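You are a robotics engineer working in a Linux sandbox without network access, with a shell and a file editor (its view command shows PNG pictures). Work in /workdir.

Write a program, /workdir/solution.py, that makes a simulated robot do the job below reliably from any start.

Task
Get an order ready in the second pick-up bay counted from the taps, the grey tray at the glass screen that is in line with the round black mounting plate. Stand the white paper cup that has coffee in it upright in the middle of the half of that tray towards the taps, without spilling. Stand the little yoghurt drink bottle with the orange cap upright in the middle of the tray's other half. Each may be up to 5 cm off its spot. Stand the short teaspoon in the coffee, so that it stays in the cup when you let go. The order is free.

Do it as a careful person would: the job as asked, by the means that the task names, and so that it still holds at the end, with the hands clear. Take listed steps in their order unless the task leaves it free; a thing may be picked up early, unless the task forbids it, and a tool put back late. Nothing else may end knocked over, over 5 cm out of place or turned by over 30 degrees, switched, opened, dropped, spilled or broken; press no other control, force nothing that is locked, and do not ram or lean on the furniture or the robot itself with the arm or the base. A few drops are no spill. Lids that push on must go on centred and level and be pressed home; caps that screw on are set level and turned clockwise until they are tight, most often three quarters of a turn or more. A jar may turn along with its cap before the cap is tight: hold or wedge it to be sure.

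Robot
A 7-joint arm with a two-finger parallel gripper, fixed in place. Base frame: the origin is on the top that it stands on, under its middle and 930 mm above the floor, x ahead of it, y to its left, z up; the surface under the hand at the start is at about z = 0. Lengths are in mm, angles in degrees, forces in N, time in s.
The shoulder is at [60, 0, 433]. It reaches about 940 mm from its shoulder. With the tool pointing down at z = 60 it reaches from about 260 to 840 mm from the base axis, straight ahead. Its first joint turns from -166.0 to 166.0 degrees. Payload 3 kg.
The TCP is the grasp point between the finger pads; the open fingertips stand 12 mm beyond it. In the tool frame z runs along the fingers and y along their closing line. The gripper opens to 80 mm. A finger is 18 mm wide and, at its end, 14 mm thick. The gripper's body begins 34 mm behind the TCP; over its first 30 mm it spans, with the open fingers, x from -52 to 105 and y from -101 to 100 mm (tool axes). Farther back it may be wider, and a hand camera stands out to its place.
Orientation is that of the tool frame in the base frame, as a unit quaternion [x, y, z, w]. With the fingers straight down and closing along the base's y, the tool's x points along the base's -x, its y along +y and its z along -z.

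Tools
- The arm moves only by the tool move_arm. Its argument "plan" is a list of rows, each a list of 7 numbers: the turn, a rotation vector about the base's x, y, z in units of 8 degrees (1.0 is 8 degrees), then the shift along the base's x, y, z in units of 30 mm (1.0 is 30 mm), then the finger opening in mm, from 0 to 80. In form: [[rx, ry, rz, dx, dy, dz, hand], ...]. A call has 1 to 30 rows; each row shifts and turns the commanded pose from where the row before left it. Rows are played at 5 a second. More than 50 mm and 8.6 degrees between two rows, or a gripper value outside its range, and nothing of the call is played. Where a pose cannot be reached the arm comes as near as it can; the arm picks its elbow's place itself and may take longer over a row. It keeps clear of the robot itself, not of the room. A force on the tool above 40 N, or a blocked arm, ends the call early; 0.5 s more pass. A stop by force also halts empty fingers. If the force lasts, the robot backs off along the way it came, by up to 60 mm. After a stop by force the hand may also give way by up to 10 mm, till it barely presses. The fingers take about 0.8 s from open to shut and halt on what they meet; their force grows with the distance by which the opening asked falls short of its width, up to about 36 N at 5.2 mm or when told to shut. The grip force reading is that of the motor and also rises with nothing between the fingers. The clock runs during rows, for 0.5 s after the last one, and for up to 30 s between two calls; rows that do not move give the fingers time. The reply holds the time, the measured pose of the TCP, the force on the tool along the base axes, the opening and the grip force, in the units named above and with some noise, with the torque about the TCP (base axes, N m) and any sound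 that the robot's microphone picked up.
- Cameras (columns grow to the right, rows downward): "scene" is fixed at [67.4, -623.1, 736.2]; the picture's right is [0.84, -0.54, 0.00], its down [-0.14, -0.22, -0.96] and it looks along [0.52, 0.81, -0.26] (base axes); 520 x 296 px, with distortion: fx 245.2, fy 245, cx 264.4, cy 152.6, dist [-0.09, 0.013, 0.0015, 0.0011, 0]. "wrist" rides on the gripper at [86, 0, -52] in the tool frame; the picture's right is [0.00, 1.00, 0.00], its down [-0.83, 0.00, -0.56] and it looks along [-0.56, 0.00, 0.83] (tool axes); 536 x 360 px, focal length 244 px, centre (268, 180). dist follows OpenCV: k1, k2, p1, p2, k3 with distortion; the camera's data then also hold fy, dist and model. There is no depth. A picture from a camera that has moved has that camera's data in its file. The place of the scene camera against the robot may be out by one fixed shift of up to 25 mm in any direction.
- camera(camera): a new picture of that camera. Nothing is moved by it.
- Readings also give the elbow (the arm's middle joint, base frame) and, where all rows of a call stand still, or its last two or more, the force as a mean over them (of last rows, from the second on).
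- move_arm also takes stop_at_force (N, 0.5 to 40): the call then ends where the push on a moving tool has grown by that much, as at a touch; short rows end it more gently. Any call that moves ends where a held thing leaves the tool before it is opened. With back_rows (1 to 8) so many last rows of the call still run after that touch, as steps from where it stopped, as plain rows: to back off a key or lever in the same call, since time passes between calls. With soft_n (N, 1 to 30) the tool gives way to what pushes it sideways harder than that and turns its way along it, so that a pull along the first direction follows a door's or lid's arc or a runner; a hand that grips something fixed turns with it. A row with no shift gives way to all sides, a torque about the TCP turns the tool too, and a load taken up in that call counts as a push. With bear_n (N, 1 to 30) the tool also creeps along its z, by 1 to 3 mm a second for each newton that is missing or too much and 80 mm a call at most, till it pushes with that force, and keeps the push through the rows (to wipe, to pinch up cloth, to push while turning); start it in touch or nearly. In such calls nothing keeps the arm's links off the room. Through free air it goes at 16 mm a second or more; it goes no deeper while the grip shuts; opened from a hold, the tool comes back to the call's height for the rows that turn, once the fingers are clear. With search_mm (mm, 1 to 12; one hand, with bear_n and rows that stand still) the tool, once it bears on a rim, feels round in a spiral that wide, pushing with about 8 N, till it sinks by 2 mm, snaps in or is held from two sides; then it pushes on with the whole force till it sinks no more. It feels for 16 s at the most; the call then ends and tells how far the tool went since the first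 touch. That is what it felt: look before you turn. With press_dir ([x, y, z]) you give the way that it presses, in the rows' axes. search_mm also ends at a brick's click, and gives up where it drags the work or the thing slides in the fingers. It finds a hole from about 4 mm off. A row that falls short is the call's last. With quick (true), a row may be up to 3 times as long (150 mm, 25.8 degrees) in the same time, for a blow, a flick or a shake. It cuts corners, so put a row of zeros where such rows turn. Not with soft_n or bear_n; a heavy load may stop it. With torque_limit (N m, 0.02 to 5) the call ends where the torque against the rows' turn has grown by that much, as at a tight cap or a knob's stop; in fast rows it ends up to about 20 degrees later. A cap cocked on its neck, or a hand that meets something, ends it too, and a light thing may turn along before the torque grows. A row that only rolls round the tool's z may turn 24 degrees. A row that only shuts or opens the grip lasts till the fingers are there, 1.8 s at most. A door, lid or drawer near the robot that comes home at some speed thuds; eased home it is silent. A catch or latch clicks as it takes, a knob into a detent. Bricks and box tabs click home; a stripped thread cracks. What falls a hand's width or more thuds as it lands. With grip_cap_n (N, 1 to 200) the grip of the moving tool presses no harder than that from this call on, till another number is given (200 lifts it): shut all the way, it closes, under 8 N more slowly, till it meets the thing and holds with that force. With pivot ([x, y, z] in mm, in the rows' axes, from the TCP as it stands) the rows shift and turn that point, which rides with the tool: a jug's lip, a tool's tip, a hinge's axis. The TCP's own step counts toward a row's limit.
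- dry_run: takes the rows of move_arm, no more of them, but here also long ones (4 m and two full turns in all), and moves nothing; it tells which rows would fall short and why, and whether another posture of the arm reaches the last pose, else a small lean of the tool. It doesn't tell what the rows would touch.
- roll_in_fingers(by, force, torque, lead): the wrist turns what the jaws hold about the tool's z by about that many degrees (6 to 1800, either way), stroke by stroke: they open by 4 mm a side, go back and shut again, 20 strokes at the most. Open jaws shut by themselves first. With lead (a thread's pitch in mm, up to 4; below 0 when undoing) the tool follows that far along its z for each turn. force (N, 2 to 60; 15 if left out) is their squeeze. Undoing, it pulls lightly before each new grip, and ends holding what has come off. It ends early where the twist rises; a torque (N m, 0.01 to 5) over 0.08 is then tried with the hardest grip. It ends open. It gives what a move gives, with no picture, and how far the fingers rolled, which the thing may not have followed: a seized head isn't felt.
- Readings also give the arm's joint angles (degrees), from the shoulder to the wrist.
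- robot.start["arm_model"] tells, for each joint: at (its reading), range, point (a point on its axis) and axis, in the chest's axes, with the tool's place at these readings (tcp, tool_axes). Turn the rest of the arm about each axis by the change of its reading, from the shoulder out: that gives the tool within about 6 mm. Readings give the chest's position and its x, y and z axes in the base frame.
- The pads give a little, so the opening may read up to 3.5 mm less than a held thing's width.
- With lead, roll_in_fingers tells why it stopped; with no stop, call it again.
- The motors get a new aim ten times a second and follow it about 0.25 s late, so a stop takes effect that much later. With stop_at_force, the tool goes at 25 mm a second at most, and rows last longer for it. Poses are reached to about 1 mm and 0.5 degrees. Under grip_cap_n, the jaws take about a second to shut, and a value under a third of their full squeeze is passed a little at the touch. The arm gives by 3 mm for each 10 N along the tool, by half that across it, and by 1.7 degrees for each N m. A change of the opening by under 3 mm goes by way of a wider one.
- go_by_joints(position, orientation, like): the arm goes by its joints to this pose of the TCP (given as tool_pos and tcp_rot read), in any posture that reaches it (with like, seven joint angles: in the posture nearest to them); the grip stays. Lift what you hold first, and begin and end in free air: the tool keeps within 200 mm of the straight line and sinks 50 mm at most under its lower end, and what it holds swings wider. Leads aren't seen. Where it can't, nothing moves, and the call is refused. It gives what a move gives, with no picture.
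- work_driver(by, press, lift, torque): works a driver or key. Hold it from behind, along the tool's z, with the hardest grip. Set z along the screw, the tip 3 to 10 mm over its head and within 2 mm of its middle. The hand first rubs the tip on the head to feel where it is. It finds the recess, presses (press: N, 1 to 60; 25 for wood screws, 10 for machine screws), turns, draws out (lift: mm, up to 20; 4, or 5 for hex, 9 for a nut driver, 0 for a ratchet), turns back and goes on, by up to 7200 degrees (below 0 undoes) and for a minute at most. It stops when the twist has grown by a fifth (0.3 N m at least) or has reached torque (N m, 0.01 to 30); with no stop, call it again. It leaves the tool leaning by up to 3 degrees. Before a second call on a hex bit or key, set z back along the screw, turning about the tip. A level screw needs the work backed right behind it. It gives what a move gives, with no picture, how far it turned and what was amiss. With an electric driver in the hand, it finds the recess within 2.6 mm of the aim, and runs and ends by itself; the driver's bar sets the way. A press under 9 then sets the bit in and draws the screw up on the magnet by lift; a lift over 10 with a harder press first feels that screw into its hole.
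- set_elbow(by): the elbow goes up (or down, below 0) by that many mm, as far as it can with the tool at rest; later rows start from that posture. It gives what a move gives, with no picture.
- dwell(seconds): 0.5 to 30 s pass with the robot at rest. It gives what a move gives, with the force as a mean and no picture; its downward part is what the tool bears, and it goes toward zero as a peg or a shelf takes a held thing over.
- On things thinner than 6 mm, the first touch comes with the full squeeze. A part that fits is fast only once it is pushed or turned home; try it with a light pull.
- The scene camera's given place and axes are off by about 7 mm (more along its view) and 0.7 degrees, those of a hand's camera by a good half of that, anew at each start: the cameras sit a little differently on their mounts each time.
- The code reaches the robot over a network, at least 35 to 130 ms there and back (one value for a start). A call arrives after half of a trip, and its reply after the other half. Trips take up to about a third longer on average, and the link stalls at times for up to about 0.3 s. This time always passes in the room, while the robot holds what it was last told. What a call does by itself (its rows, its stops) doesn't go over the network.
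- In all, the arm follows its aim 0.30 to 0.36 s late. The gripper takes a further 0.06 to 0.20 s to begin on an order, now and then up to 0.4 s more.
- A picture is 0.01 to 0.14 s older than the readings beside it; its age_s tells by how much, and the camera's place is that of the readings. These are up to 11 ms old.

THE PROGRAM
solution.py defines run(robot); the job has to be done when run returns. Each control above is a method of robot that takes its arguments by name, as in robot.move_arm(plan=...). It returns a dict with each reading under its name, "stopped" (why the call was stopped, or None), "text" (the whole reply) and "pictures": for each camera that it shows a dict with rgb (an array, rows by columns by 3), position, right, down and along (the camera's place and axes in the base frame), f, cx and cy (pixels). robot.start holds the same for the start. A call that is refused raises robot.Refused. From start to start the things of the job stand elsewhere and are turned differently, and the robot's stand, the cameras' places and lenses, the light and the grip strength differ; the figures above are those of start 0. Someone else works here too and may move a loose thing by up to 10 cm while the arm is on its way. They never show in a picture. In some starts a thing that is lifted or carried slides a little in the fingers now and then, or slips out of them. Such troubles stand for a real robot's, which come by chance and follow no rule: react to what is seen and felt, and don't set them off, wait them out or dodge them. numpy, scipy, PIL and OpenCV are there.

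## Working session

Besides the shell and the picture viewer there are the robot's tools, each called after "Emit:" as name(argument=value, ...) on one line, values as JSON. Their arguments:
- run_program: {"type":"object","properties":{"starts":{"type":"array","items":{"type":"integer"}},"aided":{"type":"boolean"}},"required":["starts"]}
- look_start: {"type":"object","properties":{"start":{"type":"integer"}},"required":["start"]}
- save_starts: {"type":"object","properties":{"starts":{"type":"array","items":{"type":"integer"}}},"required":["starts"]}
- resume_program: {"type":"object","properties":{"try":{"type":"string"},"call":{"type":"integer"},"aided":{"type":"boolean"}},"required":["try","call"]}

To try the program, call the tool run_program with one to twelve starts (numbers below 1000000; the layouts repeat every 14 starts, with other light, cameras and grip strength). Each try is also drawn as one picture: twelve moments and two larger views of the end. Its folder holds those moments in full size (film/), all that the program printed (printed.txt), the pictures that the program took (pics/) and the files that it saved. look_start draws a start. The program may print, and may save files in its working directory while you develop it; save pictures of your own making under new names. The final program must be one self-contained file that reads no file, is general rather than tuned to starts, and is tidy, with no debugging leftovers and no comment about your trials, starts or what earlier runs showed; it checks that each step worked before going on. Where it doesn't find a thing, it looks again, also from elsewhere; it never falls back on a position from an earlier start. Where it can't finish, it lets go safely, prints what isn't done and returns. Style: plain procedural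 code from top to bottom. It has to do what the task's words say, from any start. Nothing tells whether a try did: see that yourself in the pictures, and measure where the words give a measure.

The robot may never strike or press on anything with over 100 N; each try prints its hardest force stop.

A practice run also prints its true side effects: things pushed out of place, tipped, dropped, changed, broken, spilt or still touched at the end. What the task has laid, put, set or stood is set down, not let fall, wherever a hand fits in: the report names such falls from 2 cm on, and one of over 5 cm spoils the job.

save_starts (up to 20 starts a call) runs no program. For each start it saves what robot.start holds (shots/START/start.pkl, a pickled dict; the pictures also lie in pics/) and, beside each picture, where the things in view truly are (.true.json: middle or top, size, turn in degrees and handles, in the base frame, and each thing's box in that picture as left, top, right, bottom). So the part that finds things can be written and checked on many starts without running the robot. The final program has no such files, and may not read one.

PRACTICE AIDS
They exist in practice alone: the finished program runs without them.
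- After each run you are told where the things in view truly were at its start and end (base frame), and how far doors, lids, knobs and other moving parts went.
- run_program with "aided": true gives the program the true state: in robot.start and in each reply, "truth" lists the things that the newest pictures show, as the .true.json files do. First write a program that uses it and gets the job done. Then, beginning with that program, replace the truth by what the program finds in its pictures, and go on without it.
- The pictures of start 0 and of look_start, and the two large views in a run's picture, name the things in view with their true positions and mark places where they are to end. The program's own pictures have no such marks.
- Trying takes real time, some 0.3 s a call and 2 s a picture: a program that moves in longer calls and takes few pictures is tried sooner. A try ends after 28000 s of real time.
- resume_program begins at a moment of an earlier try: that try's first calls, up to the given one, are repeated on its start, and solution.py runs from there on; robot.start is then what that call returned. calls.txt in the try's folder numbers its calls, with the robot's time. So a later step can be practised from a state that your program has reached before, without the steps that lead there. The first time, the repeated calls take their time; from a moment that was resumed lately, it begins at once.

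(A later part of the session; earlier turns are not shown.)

Emit:
run_program(starts=[70,15,16,18,33,20,7,36,149,94,26,41], aided=true)

```text
start 70: the program ran to its end; ended at 21 s after 18 calls; force stops 0; side effects: none; picture: runs/013_start70/film.png
truly, at the start (base frame, mm): large paper cup middle [827.0, 144.0, 59.0], turned 38.0 degrees; second pick-up bay top [471.0, 512.0, 4.0], turned 135.0 degrees; yoghurt drink middle [504.0, 292.0, 52.0], turned -124.0 degrees; teaspoon middle [278.0, 455.0, 7.0], turned -24.0 degrees; lid middle [504.0, 292.0, 102.0], turned -124.0 degrees; second hatch shutter middle [533.0, 573.0, 79.0], slid to 0.0 (shut 0.0, open 158.0)
truly, at the end (base frame, mm): 
truly, parts that move: second hatch shutter slides from 0 (shut) to 158 (open) mm: 0 at the start, 0 to 0 on the way, 0 at the end
 3.5 [ 252.5 -221.5  330.9] F [-0.1, 0.3, -0.9] T [0.01, 0.01, -0.01] gap 79.7 0.1 q [42.6, -5.7, -20.5, 141.0, -2.7, 44.4, 9.3] None
 7.5 [-113.8 -168.7  279.4] F [0.7, 0.0, 0.2] T [-0.01, -0.01, -0.01] gap 79.7 0.0 q [67.3, 11.9, -1.4, 125.5, 0.6, 52.5, 0.3] None
 10.3 [  60.8 -140.1  250.1] F [-0.4, -0.4, -0.7] T [0.01, 0.0, 0.0] gap 79.7 0.0 q [55.0, 19.5, -9.2, 118.6, 3.5, 62.3, -1.5] None
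 13.0 [ 230.7 -150.5  270.4] F [0.5, -0.1, -0.4] T [0.02, 0.02, 0.01] gap 79.7 0.1 q [44.5, 14.8, -17.9, 123.9, 8.1, 52.1, 6.1] None
 16.0 [ 437.6 -130.6  269. ] F [-0.9, 0.1, 0.1] T [0.03, -0.03, 0.0] gap 79.7 0.2 q [32.8, 28.8, -25.0, 106.5, 15.9, 48.3, 4.6] None
 21.0 [ 153.2 -158.5  260. ] F [0.4, 0.0, -0.5] T [-0.01, -0.01, -0.02] gap 79.7 0.1 q [43.5, 9.4, -5.9, 134.1, -12.5, 41.1, -57.4] None

start 15: the program ran to its end; ended at 21 s after 18 calls; force stops 0; side effects: none; picture: runs/013_start15/film.png
truly, at the start (base frame, mm): large paper cup middle [159.0, -834.0, 59.0], turned -145.0 degrees; second pick-up bay top [547.0, -436.0, 4.0], turned 45.0 degrees; yoghurt drink middle [136.0, -656.0, 52.0], turned -38.0 degrees; teaspoon middle [482.0, -300.0, 7.0], turned -174.0 degrees; clear plastic cup middle [146.0, -474.0, 85.0], turned 135.0 degrees; clear plastic cup middle [146.0, -474.0, 77.0], turned -158.0 degrees; clear plastic cup middle [146.0, -474.0, 69.0], turned -90.0 degrees; clear plastic cup middle [146.0, -474.0, 61.0], turned -23.0 degrees
truly, at the end (base frame, mm): 
truly, parts that move: second hatch shutter slides from 0 (shut) to 158 (open) mm: 0 at the start, 0 to 0 on the way, 0 at the end
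 3.8 [ 248.7 -219.6  329.8] F [-0.1, -0.3, 0.0] T [-0.03, 0.0, -0.04] gap 79.9 0.1 q [-66.2, -2.8, -4.9, 138.3, -0.4, 44.6, 3.9] None
 7.5 [-111.  -170.4  279.6] F [-1.1, 0.2, -0.2] T [-0.01, 0.0, 0.0] gap 79.9 0.1 q [-46.1, 10.4, 18.3, 128.3, -4.8, 51.7, 0.9] None
 10.2 [  62.3 -139.7  250.5] F [0.6, -0.4, -0.3] T [-0.03, 0.0, 0.02] gap 79.9 0.1 q [-54.6, 19.5, 7.2, 118.3, -3.4, 62.6, -0.4] None
 12.8 [ 230.2 -149.4  270.7] F [0.1, 0.3, -0.1] T [-0.02, 0.01, 0.01] gap 79.9 0.0 q [-63.5, 15.8, -3.1, 121.3, 2.9, 52.5, 6.6] None
 15.8 [ 440.4 -131.5  270.7] F [1.1, 0.7, 0.0] T [0.0, -0.01, 0.0] gap 79.9 0.0 q [-74.8, 29.9, -8.9, 101.2, 5.6, 49.4, 8.5] None
 20.7 [ 147.9 -159.7  258.1] F [-0.5, -0.1, -0.3] T [-0.01, 0.03, 0.02] gap 79.9 0.0 q [-63.1, 10.3, 7.2, 133.3, -16.5, 41.2, -57.6] None

start 16: the program ran to its end; ended at 20 s after 18 calls; force stops 0; side effects: none; picture: runs/013_start16/film.png
truly, at the start (base frame, mm): large paper cup middle [864.0, 35.0, 55.0], turned 1.0 degrees; second pick-up bay top [401.0, 582.0, 4.0], turned 135.0 degrees; yoghurt drink middle [523.0, 470.0, 52.0], turned -20.0 degrees; teaspoon middle [161.0, 581.0, 7.0], turned -80.0 degrees; lid middle [523.0, 470.0, 102.0], turned -20.0 degrees; small paper cup middle [-17.0, 614.0, 79.0], turned 135.0 degrees
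truly, at the end (base frame, mm): second pick-up bay top [401.0, 582.0, 4.0], turned 135.0 degrees; yoghurt drink middle [523.0, 470.0, 52.0], turned -20.0 degrees; teaspoon middle [161.0, 581.0, 7.0], turned -80.0 degrees; lid middle [523.0, 470.0, 102.0], turned -20.0 degrees; clear plastic cup middle [438.0, 181.0, 85.0], turned -135.0 degrees; clear plastic cup middle [438.0, 181.0, 77.0], turned -68.0 degrees; clear plastic cup middle [438.0, 181.0, 69.0], turned 0.0 degrees; clear plastic cup middle [438.0, 181.0, 61.0], turned 67.0 degrees; second hatch shutter middle [462.0, 644.0, 79.0], slid to 0.0 (shut 0.0, open 158.0)
truly, parts that move: second hatch shutter slides from 0 (shut) to 158 (open) mm: 0 at the start, 0 to 0 on the way, 0 at the end; first hatch shutter slides from 0 (shut) to 158 (open) mm: 0 at the start, 0 to 0 on the way, 0 at the end
 3.2 [ 253.4 -223.   329.3] F [-0.1, 0.0, -0.2] T [-0.03, 0.03, 0.0] gap 79.9 0.0 q [52.3, -10.6, -18.3, 146.6, -5.1, 43.6, 23.0] None
 6.9 [-113.  -166.6  280. ] F [-0.6, -0.1, -0.5] T [0.01, -0.02, 0.01] gap 79.9 0.0 q [74.8, 18.5, 0.0, 115.5, 2.2, 56.1, 8.4] None
 9.5 [  60.8 -141.7  247.3] F [-0.5, -0.6, -0.2] T [0.01, 0.01, 0.03] gap 79.9 0.2 q [62.3, 20.8, -6.6, 117.0, 6.9, 62.0, 6.5] None
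 12.2 [ 230.4 -150.8  270.5] F [0.2, 0.3, 0.0] T [-0.02, -0.02, 0.01] gap 79.9 0.1 q [52.8, 11.4, -15.7, 128.5, 9.0, 50.4, 15.5] None
 15.0 [ 441.7 -130.5  272.2] F [0.6, 1.0, 0.1] T [-0.03, -0.01, -0.01] gap 79.9 0.1 q [42.8, 20.7, -26.0, 118.5, 13.0, 43.3, 14.0] None
 19.9 [ 147.1 -156.   257.1] F [0.7, 0.7, 0.1] T [0.01, -0.03, -0.02] gap 79.9 0.0 q [58.3, 10.1, -8.7, 133.3, -10.1, 43.2, -47.3] None

start 18: the program ran to its end; ended at 20 s after 18 calls; force stops 0; side effects: none; picture: runs/013_start18/film.png
truly, at the start (base frame, mm): large paper cup middle [686.0, 298.0, 55.0], turned -82.0 degrees; second pick-up bay top [471.0, 512.0, 4.0], turned 135.0 degrees; yoghurt drink middle [592.0, 209.0, 52.0], turned 163.0 degrees; teaspoon middle [274.0, 475.0, 7.0], turned -37.0 degrees; clear plastic cup middle [509.0, 110.0, 85.0], turned -135.0 degrees; lid middle [592.0, 209.0, 102.0], turned 163.0 degrees; clear plastic cup middle [509.0, 110.0, 77.0], turned -68.0 degrees; clear plastic cup middle [509.0, 110.0, 69.0], turned 0.0 degrees; clear plastic cup middle [509.0, 110.0, 61.0], turned 67.0 degrees
truly, at the end (base frame, mm): large paper cup middle [686.0, 298.0, 55.0], turned -82.0 degrees; second pick-up bay top [471.0, 512.0, 4.0], turned 135.0 degrees; yoghurt drink middle [592.0, 209.0, 52.0], turned 163.0 degrees; teaspoon middle [274.0, 475.0, 7.0], turned -37.0 degrees; lid middle [592.0, 209.0, 102.0], turned 163.0 degrees; clear plastic cup middle [509.0, 110.0, 85.0], turned -135.0 degrees; clear plastic cup middle [509.0, 110.0, 77.0], turned -68.0 degrees; clear plastic cup middle [509.0, 110.0, 69.0], turned 0.0 degrees; clear plastic cup middle [509.0, 110.0, 61.0], turned 67.0 degrees; second hatch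 shutter middle [533.0, 573.0, 79.0], slid to 0.0 (shut 0.0, open 158.0); clear plastic cup middle [630.0, -2.0, 85.0], turned 157.0 degrees; clear plastic cup middle [630.0, -2.0, 77.0], turned -135.0 degrees
truly, parts that move: second hatch shutter slides from 0 (shut) to 158 (open) mm: 0 at the start, 0 to 0 on the way, 0 at the end
 2.8 [ 250.9 -220.5  330.3] F [-1.1, -0.3, 0.0] T [-0.03, 0.02, -0.03] gap 79.8 0.0 q [36.3, -5.4, -13.8, 141.1, -1.9, 44.2, 9.0] None
 6.5 [-110.7 -170.1  280.2] F [0.1, -0.4, 0.0] T [-0.02, -0.01, 0.01] gap 79.8 0.1 q [56.1, 11.7, 9.7, 125.9, -2.2, 52.6, 2.3] None
 9.2 [  59.9 -139.4  249.5] F [1.1, 0.9, 0.5] T [-0.03, -0.01, 0.0] gap 79.8 0.1 q [48.5, 19.5, -2.4, 118.3, 1.3, 62.4, -0.1] None
 11.9 [ 230.4 -150.3  270.7] F [-0.7, -0.4, -0.3] T [0.02, 0.01, -0.01] gap 79.8 0.1 q [38.1, 14.4, -11.4, 123.8, 6.1, 52.1, 7.8] None
 15.0 [ 439.7 -129.2  269.7] F [0.7, 0.0, -0.5] T [0.01, -0.02, -0.01] gap 79.8 0.0 q [27.7, 28.0, -19.4, 106.3, 12.2, 47.7, 7.3] None
 19.9 [ 151.4 -161.   259.6] F [0.6, 0.5, 0.0] T [0.0, 0.01, 0.02] gap 79.8 0.1 q [37.6, 9.1, 0.1, 134.5, -13.9, 41.2, -56.5] None

start 33: the program ran to its end; ended at 21 s after 18 calls; force stops 0; side effects: none; picture: runs/013_start33/film.png
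truly, at the start (base frame, mm): large paper cup middle [901.0, -61.0, 55.0], turned -125.0 degrees; second pick-up bay top [436.0, 547.0, 4.0], turned 135.0 degrees; yoghurt drink middle [611.0, 171.0, 52.0], turned -81.0 degrees; teaspoon middle [256.0, 512.0, 7.0], turned 101.0 degrees; clear plastic cup middle [474.0, 146.0, 85.0], turned -135.0 degrees; clear plastic cup middle [474.0, 146.0, 77.0], turned -68.0 degrees; clear plastic cup middle [474.0, 146.0, 69.0], turned 0.0 degrees; clear plastic cup middle [474.0, 146.0, 61.0], turned 67.0 degrees; lid middle [611.0, 171.0, 102.0], turned -81.0 degrees
truly, at the end (base frame, mm): second pick-up bay top [436.0, 547.0, 4.0], turned 135.0 degrees; yoghurt drink middle [611.0, 171.0, 52.0], turned -81.0 degrees; teaspoon middle [256.0, 512.0, 7.0], turned 101.0 degrees; clear plastic cup middle [474.0, 146.0, 85.0], turned -135.0 degrees; clear plastic cup middle [474.0, 146.0, 77.0], turned -68.0 degrees; clear plastic cup middle [474.0, 146.0, 69.0], turned 0.0 degrees; clear plastic cup middle [474.0, 146.0, 61.0], turned 67.0 degrees; lid middle [611.0, 171.0, 102.0], turned -81.0 degrees; second hatch shutter middle [498.0, 609.0, 79.0], slid to 0.0 (shut 0.0, open 158.0); clear plastic cup middle [595.0, 33.0, 85.0], turned 157.0 degrees
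truly, parts that move: second hatch shutter slides from 0 (shut) to 158 (open) mm: 0 at the start, 0 to 0 on the way, 0 at the end
 2.5 [ 249.7 -218.7  329.6] F [1.0, -0.1, -0.9] T [-0.02, -0.01, -0.01] gap 80.2 0.0 q [35.5, -7.8, -7.1, 144.0, -1.4, 43.6, 14.4] None
 6.4 [-109.2 -172.3  279.9] F [0.0, 0.2, 0.1] T [0.02, -0.01, -0.02] gap 80.2 0.1 q [55.6, 14.6, 15.1, 122.1, -3.5, 54.0, 8.1] None
 9.3 [  58.4 -139.7  250.2] F [-0.4, -0.2, 0.0] T [0.0, -0.01, -0.02] gap 80.2 0.1 q [47.2, 19.7, 4.3, 118.1, 0.7, 62.0, 5.8] None
 12.2 [ 228.9 -149.   269.1] F [-0.3, 0.0, 0.1] T [0.0, -0.02, 0.03] gap 80.2 0.1 q [36.9, 12.6, -4.8, 126.5, 5.2, 50.8, 13.4] None
 15.3 [ 441.9 -131.9  270.6] F [0.1, -0.8, -0.4] T [0.0, 0.0, 0.0] gap 80.2 0.0 q [25.5, 22.9, -12.8, 113.0, 7.0, 45.0, 13.9] None
 20.4 [ 149.1 -159.   258.4] F [-1.5, 0.4, 0.4] T [0.0, -0.02, -0.01] gap 80.2 0.1 q [35.5, 9.2, 8.1, 134.4, -14.5, 42.3, -50.2] None

start 20: the program ran to its end; ended at 20 s after 18 calls; force stops 0; side effects: none; picture: runs/013_start20/film.png
truly, at the start (base frame, mm): large paper cup middle [765.0, 49.0, 55.0], turned 121.0 degrees; second pick-up bay top [471.0, 512.0, 4.0], turned 135.0 degrees; yoghurt drink middle [595.0, 289.0, 52.0], turned -66.0 degrees; teaspoon middle [226.0, 564.0, 7.0], turned -97.0 degrees; clear plastic cup middle [509.0, 110.0, 85.0], turned -135.0 degrees; clear plastic cup middle [509.0, 110.0, 77.0], turned -68.0 degrees; clear plastic cup middle [509.0, 110.0, 69.0], turned 0.0 degrees; clear plastic cup middle [509.0, 110.0, 61.0], turned 67.0 degrees; lid middle [595.0, 289.0, 102.0], turned -66.0 degrees; clear plastic cup middle [630.0, -2.0, 85.0], turned 157.0 degrees; clear plastic cup middle [630.0, -2.0, 77.0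], turned -135.0 degrees; clear plastic cup middle [630.0, -2.0, 69.0], turned -68.0 degrees
truly, at the end (base frame, mm): second pick-up bay top [471.0, 512.0, 4.0], turned 135.0 degrees; yoghurt drink middle [595.0, 289.0, 52.0], turned -66.0 degrees; teaspoon middle [226.0, 564.0, 7.0], turned -97.0 degrees; lid middle [595.0, 289.0, 102.0], turned -66.0 degrees; clear plastic cup middle [509.0, 110.0, 85.0], turned -135.0 degrees; clear plastic cup middle [509.0, 110.0, 77.0], turned -68.0 degrees; clear plastic cup middle [509.0, 110.0, 69.0], turned 0.0 degrees; clear plastic cup middle [509.0, 110.0, 61.0], turned 67.0 degrees; second hatch shutter middle [533.0, 573.0, 79.0], slid to 0.0 (shut 0.0, open 158.0)
truly, parts that move: second hatch shutter slides from 0 (shut) to 158 (open) mm: 0 at the start, 0 to 0 on the way, 0 at the end; first hatch shutter slides from 0 (shut) to 158 (open) mm: 0 at the start, 0 to 0 on the way, 0 at the end
 2.5 [ 250.5 -219.8  328.6] F [0.0, 0.0, -0.3] T [-0.02, 0.02, -0.04] gap 80.0 0.1 q [29.1, -5.0, -6.5, 141.0, -1.1, 44.1, 8.6] None
 6.3 [-109.7 -172.5  279.1] F [-0.1, -1.5, 0.0] T [0.0, 0.01, -0.01] gap 80.0 0.1 q [49.7, 11.7, 16.1, 126.5, -3.7, 52.1, 3.4] None
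 9.1 [  59.3 -138.3  255.6] F [-0.3, 0.0, 0.4] T [0.05, 0.02, -0.01] gap 80.0 0.1 q [41.4, 19.1, 5.0, 118.0, -1.2, 63.1, 2.1] None
 11.9 [ 231.1 -149.6  266.3] F [-0.4, -0.8, -0.3] T [-0.01, -0.02, -0.01] gap 80.0 0.0 q [30.8, 14.6, -4.0, 123.9, 3.8, 51.2, 8.9] None
 15.0 [ 440.  -132.   269.4] F [-0.4, 1.0, 0.0] T [0.01, 0.01, 0.01] gap 80.0 0.1 q [20.0, 26.9, -11.2, 106.7, 6.7, 47.3, 10.6] None
 20.0 [ 148.7 -158.5  259.2] F [-0.7, -0.7, -0.4] T [0.04, 0.01, 0.01] gap 80.0 0.1 q [29.3, 9.5, 8.7, 134.0, -16.2, 41.6, -54.5] None

start 7: the program ran to its end; ended at 20 s after 18 calls; force stops 0; side effects: none; picture: runs/013_start7/film.png
truly, at the start (base frame, mm): large paper cup middle [788.0, 40.0, 55.0], turned -125.0 degrees; second pick-up bay top [259.0, 582.0, 4.0], turned 135.0 degrees; yoghurt drink middle [531.0, 146.0, 52.0], turned 165.0 degrees; teaspoon middle [222.0, 402.0, 7.0], turned -122.0 degrees; clear plastic cup middle [297.0, 181.0, 85.0], turned -135.0 degrees; clear plastic cup middle [297.0, 181.0, 77.0], turned -67.0 degrees; clear plastic cup middle [297.0, 181.0, 69.0], turned 0.0 degrees; clear plastic cup middle [297.0, 181.0, 61.0], turned 68.0 degrees
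truly, at the end (base frame, mm): large paper cup middle [788.0, 40.0, 55.0], turned -125.0 degrees; second pick-up bay top [259.0, 582.0, 4.0], turned 135.0 degrees; teaspoon middle [222.0, 402.0, 7.0], turned -122.0 degrees; clear plastic cup middle [297.0, 181.0, 85.0], turned -135.0 degrees; second hatch shutter middle [321.0, 644.0, 79.0], slid to 0.0 (shut 0.0, open 158.0)
truly, parts that move: second hatch shutter slides from 0 (shut) to 158 (open) mm: 0 at the start, 0 to 0 on the way, 0 at the end
 2.8 [ 250.  -220.5  327.2] F [-0.1, -0.6, 0.2] T [0.01, 0.01, 0.01] gap 80.1 0.1 q [62.1, -30.6, -15.2, 164.7, -10.8, 45.5, 41.4] None
 6.7 [-107.8 -170.3  282.9] F [-0.5, -0.2, -0.3] T [0.03, 0.02, 0.01] gap 80.1 0.0 q [89.6, 14.1, -0.9, 121.7, 5.3, 53.4, 20.1] None
 9.4 [  57.6 -138.   251.8] F [0.1, -0.2, 0.3] T [0.01, 0.0, -0.02] gap 80.1 0.0 q [77.0, 11.9, -7.5, 130.0, 11.6, 57.3, 16.6] None
 12.1 [ 229.8 -148.2  271.9] F [-0.4, 0.0, -0.1] T [0.04, -0.01, 0.01] gap 80.1 0.2 q [65.9, -4.4, -16.9, 148.8, 6.2, 43.9, 29.2] None
 15.0 [ 441.9 -134.8  270.3] F [-0.3, 0.1, 0.6] T [-0.02, -0.01, 0.0] gap 80.1 0.2 q [50.3, -0.4, -27.5, 146.2, -0.5, 34.4, 28.2] None
 19.9 [ 146.7 -158.   257.1] F [-1.1, 0.9, -0.3] T [-0.02, 0.01, 0.01] gap 80.1 0.1 q [69.3, -1.4, -5.2, 148.4, -9.8, 40.7, -33.0] None

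start 36: the program ran to its end; ended at 20 s after 18 calls; force stops 0; side effects: none; picture: runs/013_start36/film.png
truly, at the start (base frame, mm): large paper cup middle [880.0, -74.0, 55.0], turned -30.0 degrees; second pick-up bay top [471.0, 512.0, 4.0], turned 135.0 degrees; yoghurt drink middle [601.0, 303.0, 52.0], turned -56.0 degrees; teaspoon middle [209.0, 477.0, 7.0], turned -47.0 degrees; small paper cup middle [54.0, 543.0, 79.0], turned 135.0 degrees; small paper cup middle [-68.0, 419.0, 79.0], turned -158.0 degrees; small paper cup middle [-68.0, 419.0, 71.0], turned -90.0 degrees; clear plastic cup middle [509.0, 110.0, 85.0], turned -135.0 degrees; lid middle [601.0, 303.0, 102.0], turned -56.0 degrees; clear plastic cup middle [509.0, 110.0, 77.0], turned -68.0 degrees; clear plastic cup middle [509.0, 110.0, 69.0], turned 0.0 degrees; clear plastic cup middle [509.0, 110.0, 61.0], turned 67.0 degrees; second hatch shutter middle [533.0, 573.0, 79.0], slid to 0.0 (shut 0.0, open 158.0)
truly, at the end (base frame, mm): second pick-up bay top [471.0, 512.0, 4.0], turned 135.0 degrees; yoghurt drink middle [601.0, 303.0, 52.0], turned -56.0 degrees; teaspoon middle [209.0, 477.0, 7.0], turned -47.0 degrees; lid middle [601.0, 303.0, 102.0], turned -56.0 degrees; clear plastic cup middle [509.0, 110.0, 85.0], turned -135.0 degrees; clear plastic cup middle [509.0, 110.0, 77.0], turned -68.0 degrees; clear plastic cup middle [509.0, 110.0, 69.0], turned 0.0 degrees; clear plastic cup middle [509.0, 110.0, 61.0], turned 67.0 degrees; second hatch shutter middle [533.0, 573.0, 79.0], slid to 0.0 (shut 0.0, open 158.0)
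truly, parts that move: second hatch shutter slides from 0 (shut) to 158 (open) mm: 0 at the start, 0 to 0 on the way, 0 at the end
 3.3 [ 248.3 -219.9  328.2] F [-0.3, -0.7, 0.1] T [-0.01, 0.02, -0.01] gap 80.1 0.1 q [43.9, -5.4, -21.2, 141.2, -2.9, 44.1, 10.0] None
 7.1 [-109.6 -169.7  282.7] F [-0.3, -0.1, -0.7] T [0.0, -0.03, 0.01] gap 80.1 0.1 q [67.6, 11.2, -2.2, 126.0, 0.8, 52.5, 0.0] None
 9.7 [  60.3 -137.7  250.8] F [0.4, 0.4, 0.0] T [0.0, 0.0, 0.02] gap 80.1 0.1 q [55.4, 19.8, -9.7, 118.0, 3.9, 62.6, -1.8] None
 12.3 [ 231.5 -151.9  268.7] F [-0.2, 0.2, 0.0] T [-0.01, 0.02, 0.0] gap 80.1 0.1 q [47.4, 15.1, -21.0, 124.1, 9.4, 52.0, 5.3] None
 15.2 [ 438.9 -130.2  268. ] F [-0.2, 0.1, -0.6] T [0.02, 0.0, -0.03] gap 80.1 0.0 q [33.0, 29.1, -25.3, 106.3, 16.1, 48.2, 4.4] None
 20.0 [ 150.5 -160.4  261.6] F [0.4, -0.6, 0.2] T [0.0, 0.0, 0.01] gap 80.1 0.0 q [45.9, 9.1, -8.0, 134.3, -12.0, 41.6, -57.4] None

start 149: the program ran to its end; ended at 22 s after 18 calls; force stops 0; side effects: none; picture: runs/013_start149/film.png
truly, at the start (base frame, mm): large paper cup middle [577.0, -484.0, 55.0], turned -169.0 degrees; second pick-up bay top [695.0, 79.0, 4.0], turned 90.0 degrees; yoghurt drink middle [547.0, -178.0, 52.0], turned -17.0 degrees; teaspoon middle [544.0, -55.0, 7.0], turned 150.0 degrees; lid middle [547.0, -178.0, 102.0], turned -17.0 degrees; clear plastic cup middle [438.0, -232.0, 85.0], turned -180.0 degrees; clear plastic cup middle [438.0, -232.0, 77.0], turned -112.0 degrees; clear plastic cup middle [438.0, -232.0, 69.0], turned -45.0 degrees; clear plastic cup middle [438.0, -232.0, 61.0], turned 23.0 degrees; second hatch shutter middle [782.0, 79.0, 79.0], slid to 0.0 (shut 0.0, open 158.0)
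truly, at the end (base frame, mm): 
truly, parts that move: second hatch shutter slides from 0 (shut) to 158 (open) mm: 0 at the start, 0 to 0 on the way, 0 at the end
 2.8 [ 251.4 -219.9  331.5] F [-0.2, 0.1, 0.3] T [-0.04, -0.03, -0.01] gap 80.0 0.1 q [-13.4, -8.6, -9.2, 144.6, -2.0, 43.8, 8.7] None
 8.3 [-111.8 -170.9  278.5] F [-0.5, -0.2, 0.6] T [0.02, -0.01, 0.0] gap 80.0 0.1 q [9.8, 10.1, 12.6, 128.6, -2.5, 51.7, 4.1] None
 11.2 [  59.4 -140.4  249.7] F [1.0, 0.4, 0.3] T [0.0, -0.01, -0.01] gap 80.0 0.1 q [-0.7, 16.9, 2.8, 122.4, 0.2, 60.9, 2.3] None
 14.0 [ 232.4 -147.9  270. ] F [-0.5, 0.1, 0.4] T [0.01, 0.02, 0.02] gap 80.0 0.0 q [-10.7, 11.9, -7.4, 127.3, 4.8, 50.8, 8.5] None
 17.0 [ 440.9 -129.2  271. ] F [0.2, 0.0, 0.0] T [0.0, -0.04, -0.01] gap 80.0 0.1 q [-21.3, 24.5, -15.2, 110.8, 8.9, 45.8, 8.4] None
 22.0 [ 148.2 -161.1  260.1] F [0.4, -0.2, -0.1] T [0.01, 0.04, -0.01] gap 80.0 0.0 q [-9.1, 6.4, 2.7, 138.3, -14.7, 40.2, -54.4] None

start 94: the program ran to its end; ended at 12 s after 18 calls; force stops 6, the hardest at 48 N; side effects: cold brew tap was changed; berry soda tap was changed; iced tea tap was changed; berry soda tap is still touched; cold brew tap is still touched; picture: runs/013_start94/film.png
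truly, at the start (base frame, mm): large paper cup middle [774.0, 100.0, 55.0], turned -39.0 degrees; second pick-up bay top [259.0, 724.0, 4.0], turned 135.0 degrees; yoghurt drink middle [505.0, 307.0, 52.0], turned 111.0 degrees; teaspoon middle [318.0, 472.0, 7.0], turned 44.0 degrees; iced tea tap middle [482.0, 13.0, 464.0], turned to 0.0 degrees (shut 0.0, open 48.0); tap grate middle [459.0, -10.0, 18.0], turned 135.0 degrees; tap drip pan middle [459.0, -10.0, 10.0], turned 135.0 degrees; clear plastic cup middle [418.0, 210.0, 85.0], turned 157.0 degrees
truly, at the end (base frame, mm): 
truly, parts that move: iced tea tap turns from 0 (shut) to 48 (open) degrees: 0 at the start, 0 to 0 on the way, 0 at the end
 419.0]
tcp_rot: [0.011, 0.999, 0.038, -0.005]
ft_force: [0.1, 0.3, -0.1]
wrist_torque: [-0.05, -0.01, -0.05]
finger_gap: 80.1
grasp_force: 0.1
joint angles: [-2.1, -14.6, 0.8, 136.6, 5.2, 58.8, -2.8]
elbow: [58.5, 0.1, 759.2]
joints allow a turn about the tool's z of: [130.0, -210.0]
chest position: [0.3, -0.0, 433.1]
chest axes: [[1.0, 0.0001, 0.0], [-0.0001, 1.0, 0.0], [0.0, 0.0, 1.0]]
stops so far: 4, the hardest at 48 N
stopped in row 3: the force on the tool passed its limit at 40 N (the readings are from after the stop); the commanded pose is now the measured one
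 7.8 [ 692.3 -329.5  419.3] F [0.9, 0.2, -0.1] T [0.03, 0.02, -0.05] gap 80.1 0.0 q [-2.1, -14.7, 0.9, 136.6, 4.9, 58.7, -2.6] None
STOP stopped in row 3: the force on the tool passed its limit at 42 N (the readings are from after the stop); the commanded pose is now the measured one time_s: 8.8
tool_pos: [515.1, 4.1, 417.4]
tcp_rot: [0.013, 0.999, 0.051, -0.004]
ft_force: [-0.5, -0.6, 1.1]
wrist_torque: [0.0, 0.03, -0.01]
finger_gap: 80.1
grasp_force: 0.0
joint angles: [-1.8, -14.7, 0.3, 136.9, 7.0, 58.4, -3.7]
elbow: [58.5, 0.1, 759.2]
joints allow a turn about the tool's z of: [130.0, -210.0]
chest position: [0.3, -0.0, 433.1]
chest axes: [[1.0, 0.0001, 0.0], [-0.0001, 1.0, 0.0], [0.0, 0.0, 1.0]]
stops so far: 5, the hardest at 48 N
stopped in row 3: the force on the tool passed its limit at 42 N (the readings are from after the stop); the commanded pose is now the measured one
 9.7 [ 690.8 -328.7  417.5] F [1.2, -0.1, 0.2] T [0.06, 0.01, -0.02] gap 80.1 0.0 q [-1.9, -14.7, 0.5, 137.0, 6.6, 58.3, -3.4] None
STOP stopped in row 2: the force on the tool passed its limit at 40 N (the readings are from after the stop); the commanded pose is now the measured one time_s: 10.7
tool_pos: [513.6, 5.7, 418.2]
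tcp_rot: [0.012, 0.998, 0.056, -0.004]
ft_force: [1.8, 1.6, -0.8]
wrist_torque: [-0.04, -0.03, -0.15]
finger_gap: 80.1
grasp_force: 0.0
joint angles: [-1.7, -14.9, 0.2, 137.0, 7.6, 58.7, -4.1]
elbow: [59.4, -0.9, 762.5]
joints allow a turn about the tool's z of: [130.0, -210.0]
chest position: [0.3, 0.1, 433.1]
chest axes: [[1.0, 0.0001, 0.0], [-0.0001, 1.0, 0.0], [0.0, 0.0, 1.0]]
stops so far: 6, the hardest at 48 N
stopped in row 2: the force on the tool passed its limit at 40 N (the readings are from after the stop); the commanded pose is now the measured one
 11.5 [ 688.7 -327.7  418.5] F [0.8, 0.0, 0.6] T [0.0, -0.01, -0.13] gap 80.1 0.0 q [-1.7, -14.9, 0.3, 137.0, 7.2, 58.6, -3.9] None

start 26: the program ran to its end; ended at 21 s after 18 calls; force stops 0; side effects: none; picture: runs/013_start26/film.png
truly, at the start (base frame, mm): large paper cup middle [743.0, 57.0, 55.0], turned -83.0 degrees; second pick-up bay top [471.0, 512.0, 4.0], turned 135.0 degrees; yoghurt drink middle [711.0, 245.0, 52.0], turned 78.0 degrees; teaspoon middle [585.0, 317.0, 7.0], turned -141.0 degrees; clear plastic cup middle [509.0, 110.0, 85.0], turned -135.0 degrees; clear plastic cup middle [509.0, 110.0, 77.0], turned -68.0 degrees; clear plastic cup middle [509.0, 110.0, 69.0], turned 0.0 degrees
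truly, at the end (base frame, mm): second pick-up bay top [471.0, 512.0, 4.0], turned 135.0 degrees; yoghurt drink middle [711.0, 245.0, 52.0], turned 78.0 degrees; teaspoon middle [585.0, 317.0, 7.0], turned -141.0 degrees; clear plastic cup middle [509.0, 110.0, 85.0], turned -135.0 degrees; clear plastic cup middle [509.0, 110.0, 77.0], turned -68.0 degrees; clear plastic cup middle [509.0, 110.0, 69.0], turned 0.0 degrees; clear plastic cup middle [509.0, 110.0, 61.0], turned 67.0 degrees; lid middle [711.0, 245.0, 102.0], turned 78.0 degrees; second hatch shutter middle [533.0, 573.0, 79.0], slid to 0.0 (shut 0.0, open 158.0)
truly, parts that move: second hatch shutter slides from 0 (shut) to 158 (open) mm: 0 at the start, 0 to 0 on the way, 0 at the end
 3.1 [ 250.7 -219.8  330.3] F [-0.5, -0.6, -0.3] T [0.02, -0.01, -0.01] gap 80.1 0.0 q [40.4, -5.6, -17.9, 141.2, -2.5, 43.9, 9.5] None
 6.9 [-111.1 -169.5  280.1] F [0.4, 1.1, -0.1] T [-0.02, 0.0, -0.02] gap 80.1 0.1 q [64.4, 11.7, 1.4, 125.6, -0.3, 52.8, 0.9] None
 9.7 [  61.6 -140.1  249. ] F [-0.8, -0.7, -0.3] T [-0.03, 0.02, 0.03] gap 80.1 0.1 q [52.2, 19.5, -6.5, 118.6, 2.8, 62.0, -1.0] None
 12.5 [ 228.  -151.3  270. ] F [0.0, 0.1, -0.7] T [0.0, 0.01, -0.02] gap 80.1 0.0 q [41.9, 14.5, -15.1, 124.0, 7.6, 52.2, 6.9] None
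 15.5 [ 441.  -128.6  269.5] F [0.1, -0.7, -0.5] T [-0.02, 0.0, 0.01] gap 80.1 0.1 q [30.5, 28.8, -22.6, 105.9, 14.2, 48.1, 5.8] None
 20.5 [ 151.2 -159.9  261.3] F [0.1, 1.3, -0.2] T [0.0, 0.0, 0.0] gap 80.1 0.0 q [41.2, 9.0, -3.4, 134.3, -13.2, 41.3, -57.0] None

start 41: the program ran to its end; ended at 20 s after 18 calls; force stops 0; side effects: none; picture: runs/013_start41/film.png
truly, at the start (base frame, mm): large paper cup middle [620.0, -626.0, 55.0], turned -47.0 degrees; second pick-up bay top [695.0, 129.0, 4.0], turned 90.0 degrees; yoghurt drink middle [707.0, -248.0, 52.0], turned -153.0 degrees; teaspoon middle [539.0, 5.0, 7.0], turned -25.0 degrees; clear plastic cup middle [438.0, -182.0, 85.0], turned -180.0 degrees; clear plastic cup middle [438.0, -182.0, 77.0], turned -112.0 degrees; clear plastic cup middle [438.0, -182.0, 69.0], turned -45.0 degrees; clear plastic cup middle [438.0, -182.0, 61.0], turned 23.0 degrees; second hatch shutter middle [782.0, 129.0, 79.0], slid to 0.0 (shut 0.0, open 158.0)
truly, at the end (base frame, mm): second pick-up bay top [695.0, 129.0, 4.0], turned 90.0 degrees; yoghurt drink middle [707.0, -248.0, 52.0], turned -153.0 degrees; teaspoon middle [539.0, 5.0, 7.0], turned -25.0 degrees; clear plastic cup middle [438.0, -182.0, 85.0], turned -180.0 degrees; clear plastic cup middle [438.0, -182.0, 77.0], turned -112.0 degrees; clear plastic cup middle [438.0, -182.0, 69.0], turned -45.0 degrees; clear plastic cup middle [438.0, -182.0, 61.0], turned 23.0 degrees; lid middle [707.0, -248.0, 102.0], turned -153.0 degrees; second hatch shutter middle [782.0, 129.0, 79.0], slid to 0.0 (shut 0.0, open 158.0); clear plastic cup middle [444.0, -347.0, 85.0], turned 113.0 degrees; clear plastic cup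 middle [444.0, -347.0, 77.0], turned -180.0 degrees; clear plastic cup middle [444.0, -347.0, 69.0], turned -112.0 degrees
truly, parts that move: second hatch shutter slides from 0 (shut) to 158 (open) mm: 0 at the start, 0 to 0 on the way, 0 at the end; first hatch shutter slides from 0 (shut) to 158 (open) mm: 0 at the start, 0 to 0 on the way, 0 at the end
 2.6 [ 252.9 -222.4  330.6] F [0.4, -0.2, -0.1] T [0.0, -0.01, 0.03] gap 80.1 0.0 q [-9.0, -11.5, -7.9, 147.8, -2.0, 43.6, 14.6] None
 6.4 [-114.2 -169.4  280.9] F [-0.1, -0.7, 0.6] T [0.02, 0.0, 0.01] gap 80.1 0.0 q [13.9, 13.1, 13.6, 124.0, -2.4, 53.0, 9.1] None
 9.1 [  60.8 -138.3  248.6] F [0.4, -0.3, 0.1] T [-0.02, 0.02, 0.04] gap 80.1 0.1 q [2.9, 17.8, 4.2, 121.2, 1.3, 61.0, 6.2] None
 11.9 [ 228.5 -148.8  269.7] F [0.3, 0.2, -0.3] T [0.0, -0.01, -0.01] gap 80.1 0.0 q [-6.5, 9.8, -5.9, 130.5, 5.3, 49.4, 14.1] None
 14.8 [ 443.7 -129.9  272. ] F [0.2, -0.4, -0.4] T [-0.02, 0.02, 0.0] gap 80.1 0.0 q [-17.4, 20.3, -15.0, 117.2, 7.5, 43.2, 13.0] None
 19.7 [ 148.9 -163.   258.6] F [0.4, 0.5, -0.5] T [0.0, 0.0, 0.03] gap 80.1 0.1 q [-4.2, 6.0, 3.8, 138.8, -14.3, 41.0, -49.1] None
```

```bash
cd /workdir; ls; cat geo.py; cat kin.py; cat lib0.py
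```

```text
crop.py
e1.py
e2.py
e3.py
e4.py
e5.py
e6.py
geo.py
kin.py
layouts.json
lib0.py
pics
runs
sheet.py
shots
solution.py
start0
t_coarse.py
tmp
truths.py
import numpy as np, cv2, json, glob
np.set_printoptions(precision=1, suppress=True, linewidth=160)
def load(f):
    c=json.load(open(f.replace('.png','.json')))
    c={k:(np.array(v,float) if isinstance(v,list) else v) for k,v in c.items()}
    c['rgb']=cv2.imread(f)[:,:,::-1].copy(); c['file']=f
    return c
def proj(c,P):
    d=np.asarray(P,float)-c['position']
    z=d@c['along']; x=d@c['right']/z; y=d@c['down']/z
    if 'dist' in c:
        k1,k2,p1,p2,k3=c['dist']; r2=x*x+y*y; g=1+k1*r2+k2*r2*r2
        x,y=x*g+2*p1*x*y+p2*(r2+2*x*x), y*g+p1*(r2+2*y*y)+2*p2*x*y
    uv=np.stack([c['cx']+c['f']*x,c['cy']+c.get('fy',c['f'])*y],-1)
    uv[z<=1]=-1e4
    return uv
def ray(c,u,v):
    if 'dist' in c:
        K=np.array([[c['f'],0,c['cx']],[0,c['fy'],c['cy']],[0,0,1]])
        x,y=cv2.undistortPoints(np.array([[[u,v]]],float),K,c['dist']).ravel()
    else: x,y=(u-c['cx'])/c['f'],(v-c['cy'])/c['f']
    d=c['along']+x*c['right']+y*c['down']; return d/np.linalg.norm(d)
def toK(c,o,yaw):
    a=np.radians(yaw); R=np.array([[np.cos(a),-np.sin(a),0],[np.sin(a),np.cos(a),0],[0,0,1]])
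    c=dict(c); c['position']=R.T@(c['position']-[o[0],o[1],0])
    for k in('right','down','along'): c[k]=R.T@c[k]
    return c
def tri(obs):
    A=np.zeros((3,3));b=np.zeros(3)
    for c,u,v in obs:
        d=ray(c,u,v);M=np.eye(3)-np.outer(d,d);A+=M;b+=M@c['position']
    p=np.linalg.solve(A,b)
    return p,[np.linalg.norm(proj(c,p[None])[0]-[u,v]) for c,u,v in obs]
def plane(c,u,v,ax,val):
    d=ray(c,u,v); return c['position']+d*(val-c['position'][ax])/d[ax]
def ortho(c,x0,x1,y0,y1,z,res):
    X,Y=np.meshgrid(np.arange(x0,x1,res),np.arange(y1,y0,-res))
    uv=proj(c,np.stack([X,Y,np.full(X.shape,z)],-1)).astype(np.float32)
    return cv2.remap(c['rgb'],uv[...,0],uv[...,1],cv2.INTER_CUBIC)
def grid(im,x0,x1,y0,y1,res,step):
    im=im.copy()
    for x in range(int(np.ceil(x0/step))*step,x1,step):
        i=int((x-x0)/res); im[::4,i]=(0,255,0); cv2.putText(im,str(x),(i+2,12),0,.4,(255,255,0))
    for y in range(int(np.ceil(y0/step))*step,y1,step):
        i=min(int((y1-y)/res),im.shape[0]-1); im[i,::4]=(0,255,0); cv2.putText(im,str(y),(2,i-2),0,.4,(255,255,0))
    return im
import numpy as np
from scipy.spatial.transform import Rotation as Rot
class Arm:
    def __init__(s,m):
        s.q0=np.radians(m['at']); s.P=np.array(m['point'])+[0,0,433]; s.A=np.array(m['axis']); s.A/=np.linalg.norm(s.A,axis=1)[:,None]
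        s.tcp=np.array(m['tcp'])+[0,0,433]; s.R=np.array(m['tool_axes']).T; s.lim=np.radians(m['range'])
    def fk(s,q):
        R=np.eye(3);t=np.zeros(3);P=[];A=[]
        for i in range(7):
            P.append(R@s.P[i]+t);A.append(R@s.A[i])
            Ri=Rot.from_rotvec(s.A[i]*(q[i]-s.q0[i])).as_matrix()
            t=t+R@(s.P[i]-Ri@s.P[i]);R=R@Ri
        p=R@s.tcp+t;P=np.array(P);A=np.array(A)
        return p,R@s.R,P,np.vstack([np.cross(A,p-P).T,A.T])
import numpy as np, cv2, pickle, json
from scipy.spatial.transform import Rotation as Rot
np.set_printoptions(precision=1, suppress=True, linewidth=160)
class S: pass
def unit(v):
    v=np.asarray(v,float); return v/np.linalg.norm(v)
def pose():
    return np.array(S.r['tool_pos'],float), Rot.from_quat(S.r['tcp_rot']).as_matrix()
def begin(robot):
    S.robot=robot; S.r=robot.start; S.gap=80
def tool(heading, pitch=0, roll=0):
    """heading: direction in which the camera looks; pitch>0 swings the fingers toward heading"""
    R0=np.diag([-1.,1,-1])
    return Rot.from_euler('z',heading,degrees=True).as_matrix()@Rot.from_euler('x',roll,degrees=True).as_matrix()@Rot.from_euler('y',-pitch,degrees=True).as_matrix()@R0
def rows_to(p0,R0,p,R,gap,step=40,turn=7):
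    d=np.asarray(p,float)-p0; w=np.degrees(Rot.from_matrix(R@R0.T).as_rotvec())
    n=int(max(1,np.ceil(np.linalg.norm(d)/step),np.ceil(np.linalg.norm(w)/turn)))
    return [list(w/n/8)+list(d/n/30)+[gap]]*n
def play(rows,**k):
    for i in range(0,len(rows),30):
        S.r=S.robot.move_arm(plan=[[float(x) for x in r] for r in rows[i:i+30]],**k)
        if S.r['stopped']: print('STOP',S.r['stopped'],S.r['text']); break
    return S.r
def go(p,R=None,gap=None,step=40,turn=7,**k):
    p0,R0=pose()
    if gap is not None: S.gap=gap
    return play(rows_to(p0,R0,p,R0 if R is None else R,S.gap,step,turn),**k)
def grip(gap,n=1,**k):
    S.gap=gap
    return play([[0,0,0,0,0,0,gap]]*n,**k)
def snap(c='wrist'):
    r=S.robot.camera(camera=c); return r
def show(t=''):
    r=S.r; print(t,r['time_s'],r['tool_pos'],r['tcp_rot'],'F',r['ft_force'],'T',r['wrist_torque'],'gap',r['finger_gap'],r['grasp_force'],'q',r['joint angles'],r['stopped'])
def setK():
    b=[t for t in S.robot.start['truth'] if 'pick-up' in t['name']][0]
    S.yaw=b['yaw']-180; S.Rk=Rot.from_euler('z',S.yaw,degrees=True).as_matrix(); S.o=np.array(b['top'][:2]+[0.])
def gk(p,R=None,gap=None,**k):
    return go(S.o+S.Rk@np.asarray(p,float),None if R is None else S.Rk@R,gap,**k)
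def posek():
    p,R=pose(); return S.Rk.T@(p-S.o),S.Rk.T@R
LOG=[]
def shot(c='wrist'):
    r=snap(c); LOG.append((dict((k,v) for k,v in S.r.items() if k not in('pictures','truth')),r['pictures'][c],r.get('truth'))); pickle.dump(LOG,open('log.pkl','wb'))
def showk(t=''):
    r=S.r; p,R=posek(); print(t,r['time_s'],p,'F',r['ft_force'],'T',r['wrist_torque'],'gap',r['finger_gap'],r['grasp_force'],'q',r['joint angles'],r['stopped'])
def truthk(name):
    r=snap('scene'); T=list(r.get('truth') or [])
    r=snap('wrist'); T+=list(r.get('truth') or [])
    for t in T:
        if t['name']==name and (name!='large paper cup' or t['tilt']<90):
            c=S.Rk.T@(np.array(t['centre'])-S.o); print('  truth',name,c,'yaw',t['yaw']-S.yaw,'tilt',t['tilt'],t['foot_top_z']); return c,t['yaw']-S.yaw
    print('  truth',name,None)
    t=[t for t in S.robot.start['truth'] if t['name']==name][0]
    return S.Rk.T@(np.array(t['centre'])-S.o),t['yaw']-S.yaw
def pinch(az,th,side):
    a=np.radians(az); er=np.array([np.cos(a),np.sin(a),0]); t=side*np.cross([0,0,1],er); s=np.radians(7)
    w=-np.cos(s)*np.array([0,0,1.])-np.sin(s)*er; th=np.radians(th)
    z=np.cos(th)*w+np.sin(th)*t; x=np.sin(th)*w-np.cos(th)*t
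    return er,np.array([x,np.cross(z,x),z]).T
```

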